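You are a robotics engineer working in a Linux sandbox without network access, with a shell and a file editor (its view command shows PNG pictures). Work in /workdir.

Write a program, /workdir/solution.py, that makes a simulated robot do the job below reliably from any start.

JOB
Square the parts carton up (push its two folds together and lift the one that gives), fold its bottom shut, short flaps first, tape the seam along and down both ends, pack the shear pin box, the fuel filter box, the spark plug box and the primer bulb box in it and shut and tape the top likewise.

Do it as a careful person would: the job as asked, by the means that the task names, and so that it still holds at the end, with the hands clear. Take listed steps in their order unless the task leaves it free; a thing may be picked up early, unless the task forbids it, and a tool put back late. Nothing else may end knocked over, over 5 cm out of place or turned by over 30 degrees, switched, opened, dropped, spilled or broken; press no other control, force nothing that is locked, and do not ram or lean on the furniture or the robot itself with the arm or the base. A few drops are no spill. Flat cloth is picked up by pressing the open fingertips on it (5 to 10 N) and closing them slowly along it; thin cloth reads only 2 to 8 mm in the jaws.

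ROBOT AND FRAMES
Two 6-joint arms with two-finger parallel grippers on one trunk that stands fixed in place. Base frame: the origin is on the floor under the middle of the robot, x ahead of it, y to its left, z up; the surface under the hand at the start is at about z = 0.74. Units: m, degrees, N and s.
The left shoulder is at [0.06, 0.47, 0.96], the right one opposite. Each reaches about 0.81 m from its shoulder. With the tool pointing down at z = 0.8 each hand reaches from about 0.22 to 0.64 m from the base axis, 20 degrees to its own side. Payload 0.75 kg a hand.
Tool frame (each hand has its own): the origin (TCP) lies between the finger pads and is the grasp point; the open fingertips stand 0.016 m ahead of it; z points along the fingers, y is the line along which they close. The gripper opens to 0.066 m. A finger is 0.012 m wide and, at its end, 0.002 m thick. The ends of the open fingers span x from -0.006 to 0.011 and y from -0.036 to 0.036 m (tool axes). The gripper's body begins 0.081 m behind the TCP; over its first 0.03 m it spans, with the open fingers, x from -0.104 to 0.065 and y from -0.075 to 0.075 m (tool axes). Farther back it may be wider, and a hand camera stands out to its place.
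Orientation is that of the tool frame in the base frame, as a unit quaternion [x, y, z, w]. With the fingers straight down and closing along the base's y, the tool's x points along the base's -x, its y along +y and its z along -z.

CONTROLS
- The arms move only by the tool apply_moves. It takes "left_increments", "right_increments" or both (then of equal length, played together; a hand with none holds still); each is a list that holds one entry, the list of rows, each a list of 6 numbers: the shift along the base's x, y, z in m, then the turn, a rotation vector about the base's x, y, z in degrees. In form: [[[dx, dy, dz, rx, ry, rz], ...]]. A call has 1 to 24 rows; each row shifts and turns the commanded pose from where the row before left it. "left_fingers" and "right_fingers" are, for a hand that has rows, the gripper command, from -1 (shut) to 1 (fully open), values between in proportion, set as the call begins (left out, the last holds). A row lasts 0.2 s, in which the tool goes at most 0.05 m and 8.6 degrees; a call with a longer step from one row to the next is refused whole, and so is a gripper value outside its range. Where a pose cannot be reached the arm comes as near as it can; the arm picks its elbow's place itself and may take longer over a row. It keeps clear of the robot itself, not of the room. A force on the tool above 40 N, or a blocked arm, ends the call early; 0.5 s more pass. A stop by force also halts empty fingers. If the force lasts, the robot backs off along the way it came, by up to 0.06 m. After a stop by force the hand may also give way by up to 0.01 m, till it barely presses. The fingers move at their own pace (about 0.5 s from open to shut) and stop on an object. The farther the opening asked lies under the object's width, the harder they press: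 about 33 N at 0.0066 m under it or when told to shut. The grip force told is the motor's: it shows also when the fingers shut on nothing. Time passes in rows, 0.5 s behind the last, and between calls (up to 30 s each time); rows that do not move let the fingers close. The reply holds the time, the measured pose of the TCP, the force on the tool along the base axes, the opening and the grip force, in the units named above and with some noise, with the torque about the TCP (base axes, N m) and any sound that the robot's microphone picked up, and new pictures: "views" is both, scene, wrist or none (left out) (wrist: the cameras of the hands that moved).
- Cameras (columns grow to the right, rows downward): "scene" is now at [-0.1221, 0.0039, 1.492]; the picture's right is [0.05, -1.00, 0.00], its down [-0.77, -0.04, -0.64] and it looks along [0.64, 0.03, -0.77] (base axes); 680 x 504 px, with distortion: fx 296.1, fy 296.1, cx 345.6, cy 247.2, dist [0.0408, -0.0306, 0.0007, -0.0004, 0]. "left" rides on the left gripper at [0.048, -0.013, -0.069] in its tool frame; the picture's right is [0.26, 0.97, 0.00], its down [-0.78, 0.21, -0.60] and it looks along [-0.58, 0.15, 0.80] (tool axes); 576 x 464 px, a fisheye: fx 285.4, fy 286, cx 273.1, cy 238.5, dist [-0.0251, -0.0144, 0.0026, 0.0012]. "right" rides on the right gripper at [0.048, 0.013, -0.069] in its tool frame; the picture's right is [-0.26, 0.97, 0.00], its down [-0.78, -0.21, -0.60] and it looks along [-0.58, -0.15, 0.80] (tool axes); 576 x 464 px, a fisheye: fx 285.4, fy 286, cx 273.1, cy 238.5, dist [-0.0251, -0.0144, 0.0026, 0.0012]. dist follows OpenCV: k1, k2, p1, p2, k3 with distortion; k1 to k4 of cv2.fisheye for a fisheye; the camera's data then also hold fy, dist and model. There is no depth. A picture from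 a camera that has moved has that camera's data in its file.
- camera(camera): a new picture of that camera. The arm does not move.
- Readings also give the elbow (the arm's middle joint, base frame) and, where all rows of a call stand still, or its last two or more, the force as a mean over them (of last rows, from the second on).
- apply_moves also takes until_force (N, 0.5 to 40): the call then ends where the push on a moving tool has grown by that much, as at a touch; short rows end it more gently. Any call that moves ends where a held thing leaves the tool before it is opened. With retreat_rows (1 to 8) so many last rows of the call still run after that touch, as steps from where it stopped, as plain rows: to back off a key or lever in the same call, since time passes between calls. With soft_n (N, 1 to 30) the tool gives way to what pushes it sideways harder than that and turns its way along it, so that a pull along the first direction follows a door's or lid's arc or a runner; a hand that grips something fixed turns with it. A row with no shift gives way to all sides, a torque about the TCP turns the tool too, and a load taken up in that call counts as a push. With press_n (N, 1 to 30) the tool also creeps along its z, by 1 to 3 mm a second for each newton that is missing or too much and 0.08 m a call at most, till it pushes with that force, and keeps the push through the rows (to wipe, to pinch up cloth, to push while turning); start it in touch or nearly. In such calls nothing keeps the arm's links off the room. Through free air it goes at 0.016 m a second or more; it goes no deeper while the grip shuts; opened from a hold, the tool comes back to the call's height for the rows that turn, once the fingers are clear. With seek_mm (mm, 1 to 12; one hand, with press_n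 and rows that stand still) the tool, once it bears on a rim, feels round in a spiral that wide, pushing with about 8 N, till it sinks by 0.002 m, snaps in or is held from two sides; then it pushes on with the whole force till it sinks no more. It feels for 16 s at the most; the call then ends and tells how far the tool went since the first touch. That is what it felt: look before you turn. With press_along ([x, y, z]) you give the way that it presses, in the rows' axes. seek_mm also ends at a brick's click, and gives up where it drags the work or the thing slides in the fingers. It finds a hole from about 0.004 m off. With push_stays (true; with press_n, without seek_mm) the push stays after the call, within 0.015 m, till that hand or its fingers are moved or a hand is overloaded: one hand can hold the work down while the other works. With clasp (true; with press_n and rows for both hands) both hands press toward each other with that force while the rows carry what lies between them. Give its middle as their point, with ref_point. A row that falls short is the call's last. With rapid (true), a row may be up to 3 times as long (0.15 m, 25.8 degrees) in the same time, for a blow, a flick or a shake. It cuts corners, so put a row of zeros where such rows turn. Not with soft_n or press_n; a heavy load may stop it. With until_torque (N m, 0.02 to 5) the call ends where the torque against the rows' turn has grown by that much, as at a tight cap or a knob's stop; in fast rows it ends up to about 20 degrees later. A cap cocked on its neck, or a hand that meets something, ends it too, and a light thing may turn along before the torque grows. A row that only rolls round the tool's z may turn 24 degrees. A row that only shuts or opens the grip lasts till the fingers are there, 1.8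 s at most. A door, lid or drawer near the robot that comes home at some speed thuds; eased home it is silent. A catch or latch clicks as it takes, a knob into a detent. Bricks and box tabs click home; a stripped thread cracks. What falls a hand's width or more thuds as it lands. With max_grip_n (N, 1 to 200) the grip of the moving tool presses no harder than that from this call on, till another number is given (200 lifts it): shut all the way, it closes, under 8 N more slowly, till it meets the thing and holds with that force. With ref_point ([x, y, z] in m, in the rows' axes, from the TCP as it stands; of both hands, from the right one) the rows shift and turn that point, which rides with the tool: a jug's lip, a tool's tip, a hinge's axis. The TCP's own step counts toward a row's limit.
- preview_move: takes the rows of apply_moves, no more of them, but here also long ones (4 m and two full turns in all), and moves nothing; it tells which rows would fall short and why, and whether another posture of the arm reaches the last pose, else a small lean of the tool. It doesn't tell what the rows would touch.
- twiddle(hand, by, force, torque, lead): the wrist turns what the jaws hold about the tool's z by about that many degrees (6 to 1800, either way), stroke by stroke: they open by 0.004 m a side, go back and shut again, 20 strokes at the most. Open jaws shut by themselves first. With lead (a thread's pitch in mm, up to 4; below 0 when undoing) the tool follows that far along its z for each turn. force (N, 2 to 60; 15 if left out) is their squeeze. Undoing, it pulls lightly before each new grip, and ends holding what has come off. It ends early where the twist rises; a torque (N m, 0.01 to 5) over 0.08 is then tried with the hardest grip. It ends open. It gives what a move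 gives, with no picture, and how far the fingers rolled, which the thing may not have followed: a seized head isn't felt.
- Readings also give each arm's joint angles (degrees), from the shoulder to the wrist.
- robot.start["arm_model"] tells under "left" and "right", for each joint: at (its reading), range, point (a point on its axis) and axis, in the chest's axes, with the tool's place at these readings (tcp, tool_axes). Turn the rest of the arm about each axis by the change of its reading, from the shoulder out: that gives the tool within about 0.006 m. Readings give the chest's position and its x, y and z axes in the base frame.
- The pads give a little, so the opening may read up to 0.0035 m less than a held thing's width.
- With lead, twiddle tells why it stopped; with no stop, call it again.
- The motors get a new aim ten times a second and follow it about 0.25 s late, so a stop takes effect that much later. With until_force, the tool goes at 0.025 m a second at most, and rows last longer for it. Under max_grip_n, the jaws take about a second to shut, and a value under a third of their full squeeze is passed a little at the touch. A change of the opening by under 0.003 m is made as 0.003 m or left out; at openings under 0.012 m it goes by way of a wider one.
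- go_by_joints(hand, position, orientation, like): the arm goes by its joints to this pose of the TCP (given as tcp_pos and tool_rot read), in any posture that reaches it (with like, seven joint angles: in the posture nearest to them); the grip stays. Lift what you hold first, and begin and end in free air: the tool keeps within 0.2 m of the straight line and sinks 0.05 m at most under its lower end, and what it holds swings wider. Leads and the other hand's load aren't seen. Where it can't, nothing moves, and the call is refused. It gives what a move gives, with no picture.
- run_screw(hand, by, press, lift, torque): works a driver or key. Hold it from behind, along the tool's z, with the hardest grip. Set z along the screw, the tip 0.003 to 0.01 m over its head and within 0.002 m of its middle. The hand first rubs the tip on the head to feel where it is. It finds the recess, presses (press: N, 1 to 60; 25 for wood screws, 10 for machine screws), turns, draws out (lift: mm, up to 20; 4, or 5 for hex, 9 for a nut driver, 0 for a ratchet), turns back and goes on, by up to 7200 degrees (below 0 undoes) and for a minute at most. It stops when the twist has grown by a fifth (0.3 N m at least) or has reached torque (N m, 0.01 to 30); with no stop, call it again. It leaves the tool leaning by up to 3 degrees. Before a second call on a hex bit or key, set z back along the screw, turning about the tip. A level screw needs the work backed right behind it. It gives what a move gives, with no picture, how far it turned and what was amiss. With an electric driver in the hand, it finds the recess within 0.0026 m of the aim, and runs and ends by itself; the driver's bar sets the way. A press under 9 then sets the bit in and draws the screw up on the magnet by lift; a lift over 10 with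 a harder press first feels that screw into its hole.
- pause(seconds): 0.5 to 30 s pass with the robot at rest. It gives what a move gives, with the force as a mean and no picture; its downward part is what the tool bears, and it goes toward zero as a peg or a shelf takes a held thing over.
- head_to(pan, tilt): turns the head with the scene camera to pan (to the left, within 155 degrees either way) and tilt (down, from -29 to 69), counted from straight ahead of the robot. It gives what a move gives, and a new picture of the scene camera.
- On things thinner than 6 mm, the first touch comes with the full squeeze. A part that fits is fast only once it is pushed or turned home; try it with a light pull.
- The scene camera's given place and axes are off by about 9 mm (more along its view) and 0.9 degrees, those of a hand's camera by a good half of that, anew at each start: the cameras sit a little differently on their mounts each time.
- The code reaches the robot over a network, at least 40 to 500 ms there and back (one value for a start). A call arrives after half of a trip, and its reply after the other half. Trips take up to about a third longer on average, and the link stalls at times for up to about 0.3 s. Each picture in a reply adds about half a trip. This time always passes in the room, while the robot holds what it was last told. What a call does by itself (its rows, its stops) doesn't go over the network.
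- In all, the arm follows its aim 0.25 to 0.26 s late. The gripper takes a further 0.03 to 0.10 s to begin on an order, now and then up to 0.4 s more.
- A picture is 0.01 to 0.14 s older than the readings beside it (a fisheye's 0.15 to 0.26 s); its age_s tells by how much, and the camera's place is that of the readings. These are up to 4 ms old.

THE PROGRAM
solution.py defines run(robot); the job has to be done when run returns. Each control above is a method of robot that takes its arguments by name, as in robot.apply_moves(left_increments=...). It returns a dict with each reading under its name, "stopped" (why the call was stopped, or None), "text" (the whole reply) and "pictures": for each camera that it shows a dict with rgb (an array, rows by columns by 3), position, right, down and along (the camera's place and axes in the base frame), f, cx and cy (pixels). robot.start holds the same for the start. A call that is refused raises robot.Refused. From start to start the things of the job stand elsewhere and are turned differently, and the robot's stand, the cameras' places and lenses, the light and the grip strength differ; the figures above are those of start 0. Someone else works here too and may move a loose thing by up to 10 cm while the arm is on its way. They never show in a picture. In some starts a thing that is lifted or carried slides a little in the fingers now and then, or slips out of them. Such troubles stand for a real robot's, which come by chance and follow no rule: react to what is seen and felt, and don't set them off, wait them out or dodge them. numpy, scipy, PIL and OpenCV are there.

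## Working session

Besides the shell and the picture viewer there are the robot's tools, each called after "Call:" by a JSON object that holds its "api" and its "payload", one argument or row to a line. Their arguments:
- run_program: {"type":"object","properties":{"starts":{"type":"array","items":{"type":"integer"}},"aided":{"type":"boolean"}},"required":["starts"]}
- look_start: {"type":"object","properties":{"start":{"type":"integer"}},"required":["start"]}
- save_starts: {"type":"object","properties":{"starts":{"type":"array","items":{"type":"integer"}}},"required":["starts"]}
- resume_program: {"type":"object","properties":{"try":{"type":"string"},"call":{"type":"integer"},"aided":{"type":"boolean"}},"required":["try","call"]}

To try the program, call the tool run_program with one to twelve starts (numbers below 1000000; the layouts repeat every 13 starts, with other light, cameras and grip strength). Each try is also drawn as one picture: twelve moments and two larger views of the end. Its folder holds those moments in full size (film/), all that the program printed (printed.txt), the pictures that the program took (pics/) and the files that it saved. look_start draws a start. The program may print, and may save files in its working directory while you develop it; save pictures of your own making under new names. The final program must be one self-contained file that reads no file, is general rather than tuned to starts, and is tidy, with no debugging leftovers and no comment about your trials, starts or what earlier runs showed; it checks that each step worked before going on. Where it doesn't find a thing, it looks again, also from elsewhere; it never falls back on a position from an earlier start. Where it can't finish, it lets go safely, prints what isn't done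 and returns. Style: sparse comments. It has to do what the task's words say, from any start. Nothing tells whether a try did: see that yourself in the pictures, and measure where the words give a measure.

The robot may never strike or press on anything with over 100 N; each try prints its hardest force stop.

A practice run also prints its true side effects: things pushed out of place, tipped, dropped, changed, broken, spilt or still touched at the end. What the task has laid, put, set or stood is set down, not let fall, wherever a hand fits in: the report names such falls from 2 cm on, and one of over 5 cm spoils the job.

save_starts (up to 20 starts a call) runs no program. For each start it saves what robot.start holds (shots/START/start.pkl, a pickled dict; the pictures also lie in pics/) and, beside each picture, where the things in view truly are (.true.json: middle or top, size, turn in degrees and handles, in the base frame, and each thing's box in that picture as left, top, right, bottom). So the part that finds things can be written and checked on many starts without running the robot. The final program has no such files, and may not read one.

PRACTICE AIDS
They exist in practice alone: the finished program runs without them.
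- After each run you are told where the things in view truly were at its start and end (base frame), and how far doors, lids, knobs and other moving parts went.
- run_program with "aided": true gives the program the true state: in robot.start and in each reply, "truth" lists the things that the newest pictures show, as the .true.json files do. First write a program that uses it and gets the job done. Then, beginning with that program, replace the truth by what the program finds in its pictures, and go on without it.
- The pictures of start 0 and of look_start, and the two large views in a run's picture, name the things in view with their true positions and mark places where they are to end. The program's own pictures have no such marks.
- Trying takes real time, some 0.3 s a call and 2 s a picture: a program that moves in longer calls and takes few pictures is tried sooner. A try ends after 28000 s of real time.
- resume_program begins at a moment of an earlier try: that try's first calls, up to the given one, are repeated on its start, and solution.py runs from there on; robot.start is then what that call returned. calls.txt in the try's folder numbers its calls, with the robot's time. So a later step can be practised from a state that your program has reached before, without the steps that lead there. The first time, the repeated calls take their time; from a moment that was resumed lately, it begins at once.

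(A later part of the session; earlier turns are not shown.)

View /workdir/tmp/m.png

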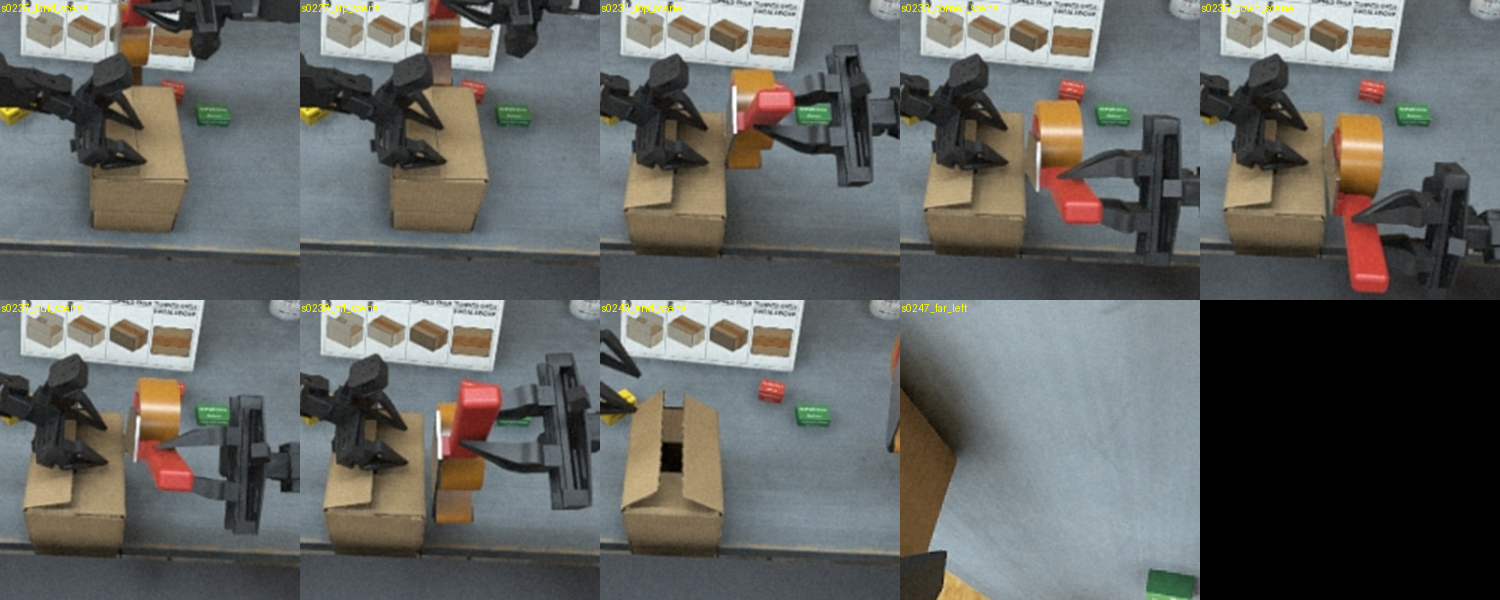

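```bash
cd /workdir; wc -l dev/*.py; cat dev/core.py
```

```text
   75 dev/ba.py
   70 dev/bot.py
   18 dev/chk.py
   22 dev/chk2.py
  474 dev/core.py
   67 dev/dbg.py
   36 dev/design.py
    9 dev/e1.py
   23 dev/e10.py
   27 dev/e11.py
   10 dev/e12.py
   24 dev/e13.py
   27 dev/e2.py
    8 dev/e3.py
   27 dev/e4.py
   19 dev/e5.py
   45 dev/e6.py
   10 dev/e7.py
   23 dev/e8.py
   39 dev/e9.py
   22 dev/exp_cal.py
   33 dev/fit1.py
   25 dev/fit2.py
   14 dev/fit3.py
   27 dev/fit4.py
   82 dev/kin.py
    8 dev/t1.py
   23 dev/t2.py
 1287 total
import cv2
import numpy as np
from scipy.optimize import least_squares
from scipy.spatial.transform import Rotation

# ---------------------------------------------------------------- geometry

X, Y, Z = np.eye(3)
HANDS = ('left', 'right')
SIDE = {'left': 1, 'right': -1}


class Failed(Exception):
    pass


def vec(*v):
    return np.array(v, float)


def norm(v):
    return np.linalg.norm(v, axis=-1)


def unit(v):
    v = np.asarray(v, float)
    return v / norm(v)[..., None]


def skew(v):
    return np.cross(np.eye(3), np.asarray(v)[..., None, :])


def rot(axis, deg):
    k, a = skew(axis), np.radians(deg)
    return np.eye(3) + np.sin(a) * k + (1 - np.cos(a)) * k @ k


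def turn(v):
    return Rotation.from_rotvec(np.radians(v)).as_matrix()


def turn_of(R):
    return np.degrees(Rotation.from_matrix(R).as_rotvec())


def wrap(a, period=360):
    return (a + period / 2) % period - period / 2


def heading(v):
    return np.degrees(np.arctan2(v[1], v[0]))


def cosd(a):
    return np.cos(np.radians(a))


def sind(a):
    return np.sin(np.radians(a))


def frame(z, x):
    z = unit(z)
    x = unit(x - z * (x @ z))
    return np.column_stack([x, np.cross(z, x), z])


DOWN = frame(-Z, -X)


def aim(head, tilt=0, roll=0):
    """Tool tilted from straight down toward a heading, then rolled about its own axis."""
    return rot(Z, head) @ rot(Y, -tilt) @ DOWN @ rot(Z, roll)


# ---------------------------------------------------------------- arm model

UPPER, BEND, FORE, HAND = np.hypot(.3, .06), np.degrees(np.arctan2(.06, .3)), .3, .1997
LEVEL = frame(X, -Z)
LIMITS = np.array([[-175, 175], [-104, 70], [2, 178], [-175, 175], [-105, 126], [-175, 175.]])


def shoulder(hand):
    return vec(.06, .47 * SIDE[hand], .96)


def chain(hand, q):
    """Tool pose, and the axis and a point of every joint."""
    s, top = SIDE[hand], shoulder(hand)
    waist = rot(Z, -s * q[0])
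    elbow = top + waist @ rot(Y, q[1] + BEND)[:, 2] * UPPER
    fore = waist @ rot(Y, q[1] + q[2] - 90)
    wrist = elbow + fore[:, 0] * FORE
    rolled = fore @ rot(X, -s * q[3])
    R = rolled @ rot(Y, q[4]) @ rot(X, -s * q[5]) @ LEVEL
    axes = np.array([-s * Z, waist[:, 1], waist[:, 1], -s * fore[:, 0], rolled[:, 1], -s * R[:, 2]])
    return wrist + R[:, 2] * HAND, R, axes, np.array([top, top, elbow, wrist, wrist, wrist])


def forward(hand, q):
    return chain(hand, q)[:2]


def inverse(hand, p, R, near=None):
    """Joint angles nearest to `near` (wrist bent down without it), or None beyond the arm's length."""
    s, w = SIDE[hand], p - R[:, 2] * HAND - shoulder(hand)
    d = norm(w)
    if not .05 < d < UPPER + FORE - 1e-4:
        return None
    q1 = -s * heading(w)
    q2 = np.degrees(np.arctan2(np.hypot(w[0], w[1]), w[2])
                    - np.arccos((UPPER ** 2 + d * d - FORE ** 2) / (2 * UPPER * d))) - BEND
    q3 = 180 - np.degrees(np.arccos((UPPER ** 2 + FORE ** 2 - d * d) / (2 * UPPER * FORE))) + BEND
    M = (rot(Z, -s * q1) @ rot(Y, q2 + q3 - 90)).T @ R @ LEVEL.T
    q = vec(q1, q2, q3, -s * np.degrees(np.arctan2(M[1, 0], -M[2, 0])),
            np.degrees(np.arccos(np.clip(M[0, 0], -1, 1))), -s * np.degrees(np.arctan2(M[0, 1], M[0, 2])))
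    if near is None:
        return q
    both = [near + wrap(a - near) for a in (q, q * (1, 1, 1, 1, -1, 1) + (0, 0, 0, 180, 0, 180))]
    return min(both, key=lambda a: norm(a - near))


def margin(q):
    return -99 if q is None else min((q - LIMITS[:, 0]).min(), (LIMITS[:, 1] - q).min())


def weight_torques(hand, q):
    p, R, axes, at = chain(hand, q)
    top, elbow, wrist = at[1:4]
    masses = [(.8, top + .7 * (elbow - top), 1), (.35, elbow + .4 * (wrist - elbow), 2),
              (.4, elbow + .8 * (wrist - elbow), 3), (.25, wrist + .04 * R[:, 2], 4),
              (.55, wrist + R @ vec(-.01, 0, .1), 5)]
    return sum((axes * np.cross(c - at, -9.81 * m * Z)).sum(1) * (np.arange(6) <= last) for m, c, last in masses)


def trail(hand, q, way):
    """How far the soft joints rest from their command, given the way each last moved."""
    load = weight_torques(hand, q)
    sag = vec(0, .11, -.41, 0, .1, 0) + vec(0, .19, .133, .94, .5, 0) * load
    return sag - way * (vec(.17, .55, .3, .2, .2, .25) + vec(0, .078, 0, 0, 0, 0) * np.abs(load))


STIFFNESS = vec(2.75, 4.6, 4.0, 1.25, 1.4, .4)
FREE = np.zeros(6)


def wrench(force, lever):
    return np.r_[force, np.cross(lever, force)]


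class Arm:
    offset = mount = bias = way = push = FREE
    load = 0, np.zeros(3)

    def __init__(self, hand):
        self.hand = hand
        self.q = self.sent = None

    def command(self, q, way):
        p, R, axes, at = chain(self.hand, q)
        w = self.push + wrench(self.load[0] * Z, R @ self.load[1])
        give = (axes * (np.cross(p - at, w[:3]) + w[3:])).sum(1) / STIFFNESS
        return forward(self.hand, q - self.offset - trail(self.hand, q, way) + self.bias + give)


def reading(reply, hand):
    return (np.array(reply[hand + '_tcp_pos']), Rotation.from_quat(reply[hand + '_tool_rot']).as_matrix(),
            np.delete(reply[hand + '_joint angles'], 2))


def corrected(hand, p, R, q, offset):
    (p0, R0), (p1, R1) = forward(hand, q), forward(hand, q + offset)
    return p + p1 - p0, R1 @ R0.T @ R


class View:
    """A hand camera's picture with its calibrated place."""

    def __init__(self, hand, picture, reply):
        self.hand, self.rgb = hand, picture['rgb']
        self.f, self.c = vec(picture['f'], picture.get('fy', picture['f'])), vec(picture['cx'], picture['cy'])
        self.dist = np.array(picture['dist'], float)
        self.read = reading(reply, hand)
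        self.width = reply[hand + '_gripper_width']
        axes = np.column_stack([picture[k] for k in ('right', 'down', 'along')])
        p, R, _ = self.read
        self.seat = R.T @ (picture['position'] - p), R.T @ Rotation.from_matrix(axes).as_matrix()
        self.place(np.zeros(6), np.zeros(6))

    def place(self, offset, mount):
        p, R = self.tool = corrected(self.hand, *self.read, offset)
        self.p = p + R @ (self.seat[0] + mount[:3])
        self.R = R @ turn(mount[3:]) @ self.seat[1]
        return self

    def bend(self, t):
        return 1 + np.polyval(np.r_[self.dist[::-1], 0], t * t)

    def project(self, points):
        c = (points - self.p) @ self.R
        r = norm(c[..., :2]) + 1e-12
        t = np.minimum(np.arctan2(r, c[..., 2]), 1.5)
        return c[..., :2] * (t * self.bend(t) / r)[..., None] * self.f + self.c

    def bearing(self, pixels):
        m = (pixels - self.c) / self.f
        r = t = norm(m) + 1e-12
        for _ in range(6):
            t = r / self.bend(t)
        return np.concatenate([m * (np.sin(t) / r)[..., None], np.cos(t)[..., None]], -1)

    def on_level(self, pixels, z):
        ray = self.bearing(pixels) @ self.R.T
        return self.p + ray * ((z - self.p[2]) / ray[..., 2])[..., None]


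class Robot:
    """Moves the hands through true poses, making up for joint offsets, sag and friction."""

    def __init__(self, robot):
        self.api, self.reply = robot, robot.start
        self.arm = {h: Arm(h) for h in HANDS}
        for h in HANDS:
            self.resync(h)

    def call(self, name, **args):
        self.reply = getattr(self.api, name)(**args)
        return self.reply

    def joints(self, hand):
        return reading(self.reply, hand)[2] + self.arm[hand].offset

    def pose(self, hand):
        return corrected(hand, *reading(self.reply, hand), self.arm[hand].offset)

    def goal(self, hand):
        return forward(hand, self.arm[hand].q)

    def width(self, hand):
        return self.reply[hand + '_gripper_width']

    def resync(self, hand):
        arm = self.arm[hand]
        arm.q, arm.way, arm.bias, arm.push = self.joints(hand), FREE, FREE, FREE
        arm.sent = arm.command(arm.q, 0)

    def anchor(self, hand, q):
        """Go by joints, which also makes the controller's aim known exactly."""
        arm = self.arm[hand]
        arm.q, arm.way, arm.bias, arm.push = q, FREE, FREE, FREE
        p, R = arm.sent = arm.command(q, 0)
        self.call('go_by_joints', hand=hand, position=p.tolist(),
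                  orientation=Rotation.from_matrix(R).as_quat().tolist(), like=np.insert(q, 2, 0).tolist())

    def play(self, tracks, fingers=None, hold=2, **extra):
        """Run joint tracks of equal length together; False if the robot stopped short."""
        aims = {}
        for h, track in tracks.items():
            arm, aims[h] = self.arm[h], []
            for stop in track:
                q, arm.push = stop[:6], stop[6:] if len(stop) > 6 else FREE
                arm.way = np.clip(arm.way + (q - arm.q) / .15, -1, 1)
                arm.q = q
                aims[h].append(arm.command(q, arm.way))
            aims[h] += aims[h][-1:] * (hold - 1) + [arm.command(arm.q, 0)] * (hold > 0)
        rows = {h: [] for h in tracks}
        for step in zip(*aims.values()):
            moves = {}
            for h, (p, R) in zip(aims, step):
                arm = self.arm[h]
                moves[h] = np.r_[p - arm.sent[0], turn_of(R @ arm.sent[1].T)]
                arm.sent = p, R
            n = 1 + int(max(max(norm(m[:3]) / .049, norm(m[3:]) / 8.5) for m in moves.values()))
            for h in rows:
                rows[h] += [(moves[h] / n).tolist()] * n
        grips = {h + '_fingers': float(v) for h, v in (fingers or {}).items()}
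        for i in range(0, len(rows[h]), 24):
            self.call('apply_moves', **{h + '_increments': [r[i:i + 24]] for h, r in rows.items()}, **grips, **extra)
            if self.reply['stopped']:
                for h in tracks:
                    self.resync(h)
                return False
        return True

    def trace(self, paths, step=.02, spin=6):
        """Joint tracks along straight lines through each hand's poses, which may carry a push."""
        q, push = {h: self.arm[h].q for h in paths}, {h: self.arm[h].push for h in paths}
        tracks = {h: [] for h in paths}
        for poses in zip(*paths.values()):
            legs = {}
            for h, (p, R, *rest) in zip(paths, poses):
                p0, R0 = forward(h, q[h])
                legs[h] = p0, R0, p - p0, turn_of(R @ R0.T), (rest[0] if rest else FREE) - push[h]
            n = 1 + int(max(max(norm(d) / step, norm(w) / spin, norm(f[:3]) / 3)
                            for _, _, d, w, f in legs.values()) - 1e-6)
            for h, (p0, R0, d, w, f) in legs.items():
                for t in np.arange(1, n + 1) / n:
                    q[h], push[h] = inverse(h, p0 + t * d, turn(t * w) @ R0, q[h]), push[h] + f / n
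                    if margin(q[h]) < 0:
                        raise Failed(f'the {h} hand does not reach {np.round(p0 + t * d, 3)}')
                    tracks[h].append(np.r_[q[h], push[h]])
        return tracks

    def follow(self, paths, step=.02, spin=6, **extra):
        return self.play(self.trace(paths, step, spin), **extra)

    def move(self, hand, p=None, R=None, push=FREE, grip=None, **extra):
        p0, R0 = self.goal(hand)
        pose = p0 if p is None else p, R0 if R is None else R, push
        return self.follow({hand: [pose]}, fingers=None if grip is None else {hand: grip}, **extra)

    def shift(self, hand, by, **extra):
        return self.move(hand, self.goal(hand)[0] + by, **extra)

    def swing(self, targets, **extra):
        """Straight in joint space."""
        n = 1 + int(max((np.abs(q - self.arm[h].q) / vec(4, 4, 5, 7, 7, 8)).max() for h, q in targets.items()))
        return self.play({h: np.linspace(self.arm[h].q, q, n + 1)[1:] for h, q in targets.items()}, **extra)

    def settle(self, *hands, within=.001):
        """Trim the command till hands that hang free are where they should be."""
        for _ in range(3):
            off = [h for h in hands if norm(self.pose(h)[0] - self.goal(h)[0]) > within]
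            if not off:
                return
            for h in off:
                arm = self.arm[h]
                miss = inverse(h, *self.goal(h), arm.q) - inverse(h, *self.pose(h), arm.q)
                arm.way = np.clip(miss / .1, -1, 1)
                arm.bias = np.clip(arm.bias + .6 * miss, -3, 3)
            self.play({h: [self.arm[h].q] for h in off}, hold=3)

    def look(self, *hands):
        reply = self.call('pause', seconds=.5)
        return [View(h, self.api.camera(camera=h)['pictures'][h], reply).place(self.arm[h].offset, self.arm[h].mount)
                for h in hands]


# ---------------------------------------------------------------- calibration

SURVEY = [(.27, .45, 1.08, -10, -10, 0), (.26, .40, 1.08, 80, 55, 130), (.35, .16, 1.04, 80, 60, 100),
          (.40, .35, 1.12, 40, 55, -150), (.38, .15, 1.06, -30, -20, 20), (.30, .20, 1.12, 40, -10, 30),
          (.25, .29, 1.12, -10, 65, -150), (.32, .17, 1.03, -30, 60, 140), (.40, .17, 1.05, -20, -20, -110),
          (.40, .32, 1.06, 35, -20, 0)]


def survey_joints(hand, x, y, z, head, tilt, roll):
    s = SIDE[hand]
    return inverse(hand, vec(x, s * y, z), aim(-s * head, tilt, -s * roll))


def survey(bot):
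    views = []
    for k, stop in enumerate(SURVEY):
        targets = {h: survey_joints(h, *stop) for h in HANDS}
        if k == 0:
            for h in HANDS:
                p, R = bot.goal(h)
                bot.move(h, vec(p[0], p[1], 1.08), grip=1, step=.04, hold=0)
                bot.anchor(h, targets[h])
        else:
            bot.swing(targets)
        views += bot.look(*HANDS)
    return views


def clear_pixels(views):
    """Where pictures taken with open fingers show the room, not the fingers or the lens rim."""
    bright = np.array([cv2.GaussianBlur(v.rgb.max(2), (0, 0), 1) for v in views])
    level = np.median(bright, 0)
    return level > .5 * np.percentile(level, 80)


def feature_tracks(views, features, tolerance):
    parent = {}

    def root(a):
        while parent.setdefault(a, a) != a:
            parent[a] = a = parent[parent[a]]
        return a

    for i, (rays, marks) in enumerate(features):
        for j, (rays2, marks2) in enumerate(features[:i]):
            alike = marks @ marks2.T
            best = alike.argmax(1)
            gap = 1 - np.partition(alike, -2, 1)[:, -2:]
            a = np.flatnonzero((alike.argmax(0)[best] == np.arange(len(best))) & (gap[:, 1] < .58 * gap[:, 0]))
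            n = np.cross(unit(views[j].p - views[i].p), rays[a] @ views[i].R.T)
            a = a[np.abs((n * (rays2[best[a]] @ views[j].R.T)).sum(1)) < tolerance * np.maximum(norm(n), .2)]
            if tolerance > .02 and len(a) > 10:
                flat = [r[:, :2] / r[:, 2:] for r in (rays[a], rays2[best[a]])]
                keep = cv2.findEssentialMat(*flat, np.eye(3), cv2.RANSAC, .999, .005)[1]
                a = a[keep[:, 0] > 0] if keep is not None else a[:0]
            if len(a) > 8:
                for k in a:
                    first = root((i, k))
                    parent[first] = root((j, best[k]))
    groups = {}
    for a in list(parent):
        groups.setdefault(root(a), []).append(a)
    groups = [g for g in groups.values() if len(g) > 2 and len({i for i, _ in g}) == len(g)]
    seen = [(i, n, features[i][0][k]) for n, g in enumerate(groups) for i, k in g]
    if len(groups) < 60:
        raise Failed('the cameras show too little to calibrate the arms')
    return [np.array(column) for column in zip(*seen)]


def adjust(views, state, cam, point, rays):
    """Bundle adjustment of joint offsets, camera mounts and a small slack of every view."""
    n, m = len(views), point.max() + 1
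    sigma = np.r_[([3] * 6 + [.005] * 3 + [.5] * 3) * 2, ([.0005] * 3 + [.07] * 3) * n]

    def total(index, size, values):
        out = np.zeros((size,) + values.shape[1:])
        np.add.at(out, index, values)
        return out

    points = None
    for k in range(16):
        chain_rule = np.zeros((n, 6, len(state)))
        for i, v in enumerate(views):
            a, own = 12 * HANDS.index(v.hand), slice(24 + 6 * i, 30 + 6 * i)
            v.place(state[a:a + 6], state[a + 6:a + 12] + state[own])
            _, R, axes, at = chain(v.hand, v.read[2] + state[a:a + 6])
            chain_rule[i, :, a:a + 6] = np.radians(np.c_[np.cross(axes, v.p - at), axes].T)
            chain_rule[i, :, a + 6:a + 12] = chain_rule[i, :, own] = np.kron(np.diag([1, np.radians(1)]), R)
        eyes = np.array([v.p for v in views])[cam]
        r = np.einsum('nij,nj->ni', np.array([v.R for v in views])[cam], rays)
        if points is None:
            across = np.eye(3) - r[:, :, None] * r[:, None]
            points = np.linalg.solve(total(point, m, across) + 1e-9 * np.eye(3),
                                     total(point, m, across @ eyes[..., None]))[..., 0]
        far = norm(points[point] - eyes)
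        u = (points[point] - eyes) / far[:, None]
        miss = (u - r)[..., None]
        w = ((far > .1) / (1 + (norm(u - r) / max(.002, .04 * .65 ** k)) ** 2) / .002 ** 2)[:, None, None]
        by_point = (np.eye(3) - u[:, :, None] * u[:, None]) / far[:, None, None]
        by_cam = np.concatenate([-by_point, skew(r)], 2)
        wp, wc = w * by_point.transpose(0, 2, 1), w * by_cam.transpose(0, 2, 1)
        spread = np.linalg.inv(total(point, m, wp @ by_point) + 30 * np.eye(3))
        pull = total(point, m, wp @ miss)[..., 0]
        link = np.zeros((n, 6, m, 3))
        link[cam, :, point] = wc @ by_point
        eased = np.einsum('nimj,mjk->nimk', link, spread).reshape(6 * n, -1)
        link, J = link.reshape(6 * n, -1), chain_rule.reshape(6 * n, -1)
        H = -eased @ link.T
        for i, block in enumerate(total(cam, n, wc @ by_cam)):
            H[6 * i:6 * i + 6, 6 * i:6 * i + 6] += block
        g = total(cam, n, wc @ miss).ravel() - eased @ pull.ravel()
        step = -np.linalg.solve(J.T @ H @ J + np.diag(sigma ** -2), J.T @ g + state / sigma ** 2)
        points = points - np.einsum('mij,mj->mi', spread, pull + (link.T @ J @ step).reshape(m, 3))
        state = state + step
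    good = norm(u - r) < .004
    return state, points[np.bincount(point, good) > 2], good.mean()


def calibrate(views):
    """Joint offsets and camera mounts of both arms, and the points seen in the room."""
    sift = cv2.SIFT_create(1500, contrastThreshold=.02, enable_precise_upscale=True)
    clear = {h: clear_pixels([v for v in views if v.hand == h]) for h in HANDS}
    features = []
    for v in views:
        mask = cv2.erode(clear[v.hand].astype(np.uint8), np.ones((9, 9)))
        spots, marks = sift.detectAndCompute(cv2.cvtColor(v.rgb, cv2.COLOR_RGB2GRAY), mask)
        small = np.array([s.size < 12 for s in spots])
        features.append((v.bearing(np.array([s.pt for s in spots])[small]),
                         np.sqrt(marks / marks.sum(1, keepdims=True))[small]))
    state = np.zeros(24 + 6 * len(views))
    for tolerance in (.2, .007):
        state, points, share = adjust(views, state, *feature_tracks(views, features, tolerance))
    if share < .6:
        raise Failed('the pictures do not agree on the calibration of the arms')
    return state[:24].reshape(2, 2, 6), points
```

```bash
cd /workdir; cat dev/dbg.py dev/e11.py dev/e13.py; cat sc.sh
```

```text
import builtins,pickle,json,os,time
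from core import *
import core
np.set_printoptions(precision=4, suppress=True, linewidth=170)
def log(*a):
    with open('out.txt','a') as f: builtins.print(*a,file=f)
STRICT=[1]
class Spy:
    def __init__(s,robot):
        s.robot=robot; s.start=robot.start; s.n=0; s.truth={}; s.fresh={}; s.note(robot.start)
    def note(s,r):
        if r.get('truth'):
            s.fresh={t['name'].replace('parts carton','').strip() or 'carton':t for t in r['truth']}; s.truth.update(s.fresh)
    def __getattr__(s,name):
        def f(**k):
            r=getattr(s.robot,name)(**k); s.n+=1; s.note(r)
            ex=[l for l in r['text'].split('\n') if not l.startswith(('t:','left_','right_','chest','head','left joints','right joints','pictures','stops so far'))]
            if name!='camera' and (r['stopped'] or ex): log(f'  !! call {s.n}',' | '.join(ex) or r['stopped'])
            if r['stopped'] and STRICT and 'until_force' not in k: raise SystemExit('stopped')
            return r
        return f
def show(b,tag='',hands=HANDS):
    o=f"[{b.api.n}] {tag} t={b.reply['t']}"
    for h in hands:
        p,R=b.pose(h); c,Rc=b.goal(h)
        o+=f"\n   {h[0]} p={p.round(3)} e={((p-c)*1e3).round(1)} er={turn_of(R@Rc.T).round(1)} F={np.round(b.reply[h+'_force']).astype(int)} w={b.width(h)} q={b.joints(h).round().astype(int)}"
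    log(o)
def snap(b,tag='',cams=('scene',)):
    from PIL import Image
    T={}
    for c in cams:
        r=b.api.camera(camera=c); T.update(b.api.fresh)
        Image.fromarray(r['pictures'][c]['rgb']).save(f's{b.api.n:04d}_{tag}_{c}.png')
    short=lambda n:''.join(w[0] for w in n.split())
    log(f'   [{b.api.n}] {tag}',' '.join(f"{short(n)}={t['now']:.0f}" for n,t in sorted(T.items()) if 'now' in t and round(t['now'])!=0),*[f"| {n} {t.get('centre',t.get('top'))} y{t.get('yaw')} t{t.get('tilt','')}" for n,t in T.items() if n in SHOWN])
    return T
def checkpoint(b,name,state=None):
    b.call('pause',seconds=.5)
    pickle.dump((b.arm,b.api.n,b.api.truth,state),open(f'ck_{name}.pkl','wb')); log(f'CHECKPOINT {name} call {b.api.n}')
def restore(robot,run,name):
    import glob
    b=Robot(Spy(robot)); b.arm,b.api.n,b.api.truth,state=pickle.load(open(glob.glob(f'/workdir/runs/{run}*/ck_{name}.pkl')[0],'rb'))
    return b,state
def jgo(b,h,p,R,**k):
    q=inverse(h,p,R); assert margin(q)>0,(h,p,q); b.swing({h:q},**k)
def brief(b,tag,hands=HANDS):
    log(f"[{b.api.n}] {tag} "+' | '.join(f"{h[0]} {(b.pose(h)[0]*1e3).round().astype(int)} e{((b.pose(h)[0]-b.goal(h)[0])*1e3).round().astype(int)} F{np.round(b.reply[h+'_force']).astype(int)} w{b.width(h)*1e3:.0f}" for h in hands))
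SHOWN=['inside']
def gunpose(T,r,hd,phi):
    d=rot(Z,hd)[:,0]; u=cosd(phi)*d+sind(phi)*Z; w=np.cross(Z,d); G=np.column_stack([u,np.cross(w,u),w])
    return r+G@T[0],G@T[1]
OFF=vec(.0055,-.005,.0045); TABLE=.7445
def ctruth(b,tag='c',cams=('scene',)):
    """centre, long axis a, tube axis n (toward bottom), alpha; from the newest truth"""
    T=snap(b,tag,cams); g=lambda n,k='centre': np.array(T[n][k])
    n=np.array(next(T[w+' wall']['axis'] for w in('left','back','right') if w+' wall' in T)); n=unit(n)
    al=next((T[w+' wall']['now'] if w!='back' else 180-T[w+' wall']['now']) for w in('left','back','right') if w+' wall' in T)
    P={}
    for w,off in(('left',.044),('right',.044),('back',.048),('front',.048)):
        for e,s in(('bottom',1),('top',-1)):
            if f'{w} {e} flap' in T: P[w]=g(f'{w} {e} flap','pivot')-s*off*n
        if w+' wall' in T: P[w]=g(w+' wall')
    if 'left' in P and 'right' in P: c=(P['left']+P['right'])/2; a=unit(P['right']-P['left'])
    else:
        c=(P['front']+P['back'])/2; a=unit(P['right']-c) if 'right' in P else unit(c-P['left'])
    log('      carton',(c*1e3).round().astype(int),'a',a.round(2),'n',n.round(2),'al',al)
    return c+OFF,a,n,al
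from e10 import *
ROLLER=vec(.141,-.05,0); GRIP=vec(-.058,-.018,0)
HEAD=np.array([ROLLER+vec(.0125*cosd(a),.0125*sind(a),w) for a in range(0,360,20) for w in(-.029,.026)])
def gframe(hd,phi):
    d=rot(Z,hd)[:,0]; u=cosd(phi)*d+sind(phi)*Z; w=np.cross(Z,d); return np.column_stack([u,np.cross(w,u),w])
def gpose(r,G): return r+G@(GRIP-ROLLER),G@DOWN
def raise_gun(b,c,yaw):
    h='right'; G0=rot(Z,yaw); r0=c+G0@ROLLER; p,R=gpose(r0,G0)
    jgo(b,h,p+Z*.12,R,fingers={h:1}); b.move(h,p+Z*.03); b.settle(h); b.move(h,p,step=.01); b.move(h,grip=-1,hold=4); brief(b,'grip',[h])
    w=turn_of(gframe(180,-125)@G0.T)
    def pose(t):
        G=turn(w*t)@G0; return gpose(vec(r0[0],r0[1],TABLE+.002*min(1,4*t)-((HEAD-ROLLER)@G[2]).min()),G)
    b.follow({h:[pose(t) for t in np.linspace(0,1,16)]}); brief(b,'stood',[h]); gtruth(b,'stood'); b.shift(h,Z*.2)
def gtruth(b,tag,cams=('scene',)):
    t=snap(b,tag,cams)
    if t and 'red tape gun' in t:
        t=t['red tape gun']; p,R=b.pose('right'); log('      gun in tool',((np.array(t['centre'])+OFF-p)@R*1e3).round(),((np.array(t.get('handles',[[0,0,0]])[0])+OFF-p)@R*1e3).round(),t['tilt'])
def run(robot):
    b,_=restore(robot,'030','held'); h='right'
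    c,a,n,al=ctruth(b,'c'); a=a*np.sign(a[0]); hd=heading(-a); top=vec(c[0],c[1],c[2]+.050)
    raise_gun(b,vec(.445,-.406,.769)+OFF,10)
    P=lambda s,z,phi: gpose(top+a*s+Z*z,gframe(hd,phi)); L=.104+.0125
    b.move(h,*P(L+.02,.05,-80)); b.settle(h); gtruth(b,'above',('scene','right')); checkpoint(b,'gun',(top,a))
    b.move(h,*P(L+.015,-.05,-75)); b.settle(h); brief(b,'down')
    for s,z,phi in ((L,-.05,-75),(L-.01,-.05,-75),(L-.02,-.05,-75),(L-.02,-.025,-75),(L-.015,.003,-75),(L-.02,.008,-75),(.08,.006,-80),(.05,.006,-80)):
        b.move(h,*P(s,z,phi),step=.006); brief(b,f'{s:.3f} {z}'); gtruth(b,f's{s*1e3:.0f}z{z*1e3:.0f}',('scene','right'))
    checkpoint(b,'top',(top,a))
from e11 import *
def run(robot):
    b,(top,a)=restore(robot,'034','gun'); h='right'; hd=heading(-a); m=np.cross(Z,a); L=.104; r=.0125
    b.arm[h].load=4,vec(-.08,.018,0)
    def P(s,z,phi,ang=0,f=0):
        n=a*cosd(ang)+Z*sind(ang); c=top+a*s+Z*z+n*r; p,R=gpose(c,gframe(hd,phi)); return p,R,wrench(-f*n,c-p)
    RL=aim(heading(-m),55)
    def H(lat,f,up=0):
        p,R=at(top-a*.04+m*lat+Z*(.004+up),RL,TIP); return p,R,wrench(-f*Z,R@TIP)
    def go(tag,*poses,**k):
        b.follow({h:list(poses)},step=.006,spin=3,**k); p,R=b.pose(h); x=p+R@DOWN.T@(ROLLER-GRIP)-top; brief(b,f'{tag} roller {(vec(x@a,x@m,x[2])*1e3).round()}'); ctruth(b,tag)
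    b.move('left',*H(-.012,15)); brief(b,'press')
    b.move(h,*P(L+.012,-.04,-100)); b.settle(h)
    go('land',P(L,-.04,-100),P(L,-.04,-100,0,8))
    go('up',P(L,0,-100,0,7),P(L,0,-100,45,6),P(L,0,-98,90,8),P(.05,0,-95,90,8))
    b.follow({'left':[H(-.012,0),H(-.012,0,.008),H(.048,0,.008),H(.048,0),H(.048,18)]},step=.008); brief(b,'aside')
    go('top',P(-.05,0,-100,90,8),P(-L,0,-115,90,8))
    go('corner',P(-L,0,-125,135,6),P(-L,0,-135,180,7))
    go('down',P(-L,-.06,-140,180,8))
    go('cut',P(-L,-.06,-120,180,8))
    go('off',P(-L,-.06,-120,180,0),P(-L-.025,-.05,-118,180,0),P(-L-.025,.03,-115,180,0))
    b.move(h,*gpose(vec(.33,-.3,.97),gframe(180,-100))); b.move('left',*H(.05,0,.01)); b.shift('left',vec(0,.1,.1)); snap(b,'end')
    checkpoint(b,'taped',(top,a))
    jgo(b,'left',vec(.52,.12,.95),aim(-110,50)); b.move('left',vec(.54,.08,.86)); snap(b,'far',('left',))
#!/bin/bash
# newest run: log and all scene snaps
cd /workdir; D=$(./last.sh); cut -c1-220 ${D}out.txt; python3 mos.py ${1:-4} ${2:-1} $(for f in ${D}s0*scene.png; do echo $f:${3:-150,100,530,370}; done) >/dev/null
```

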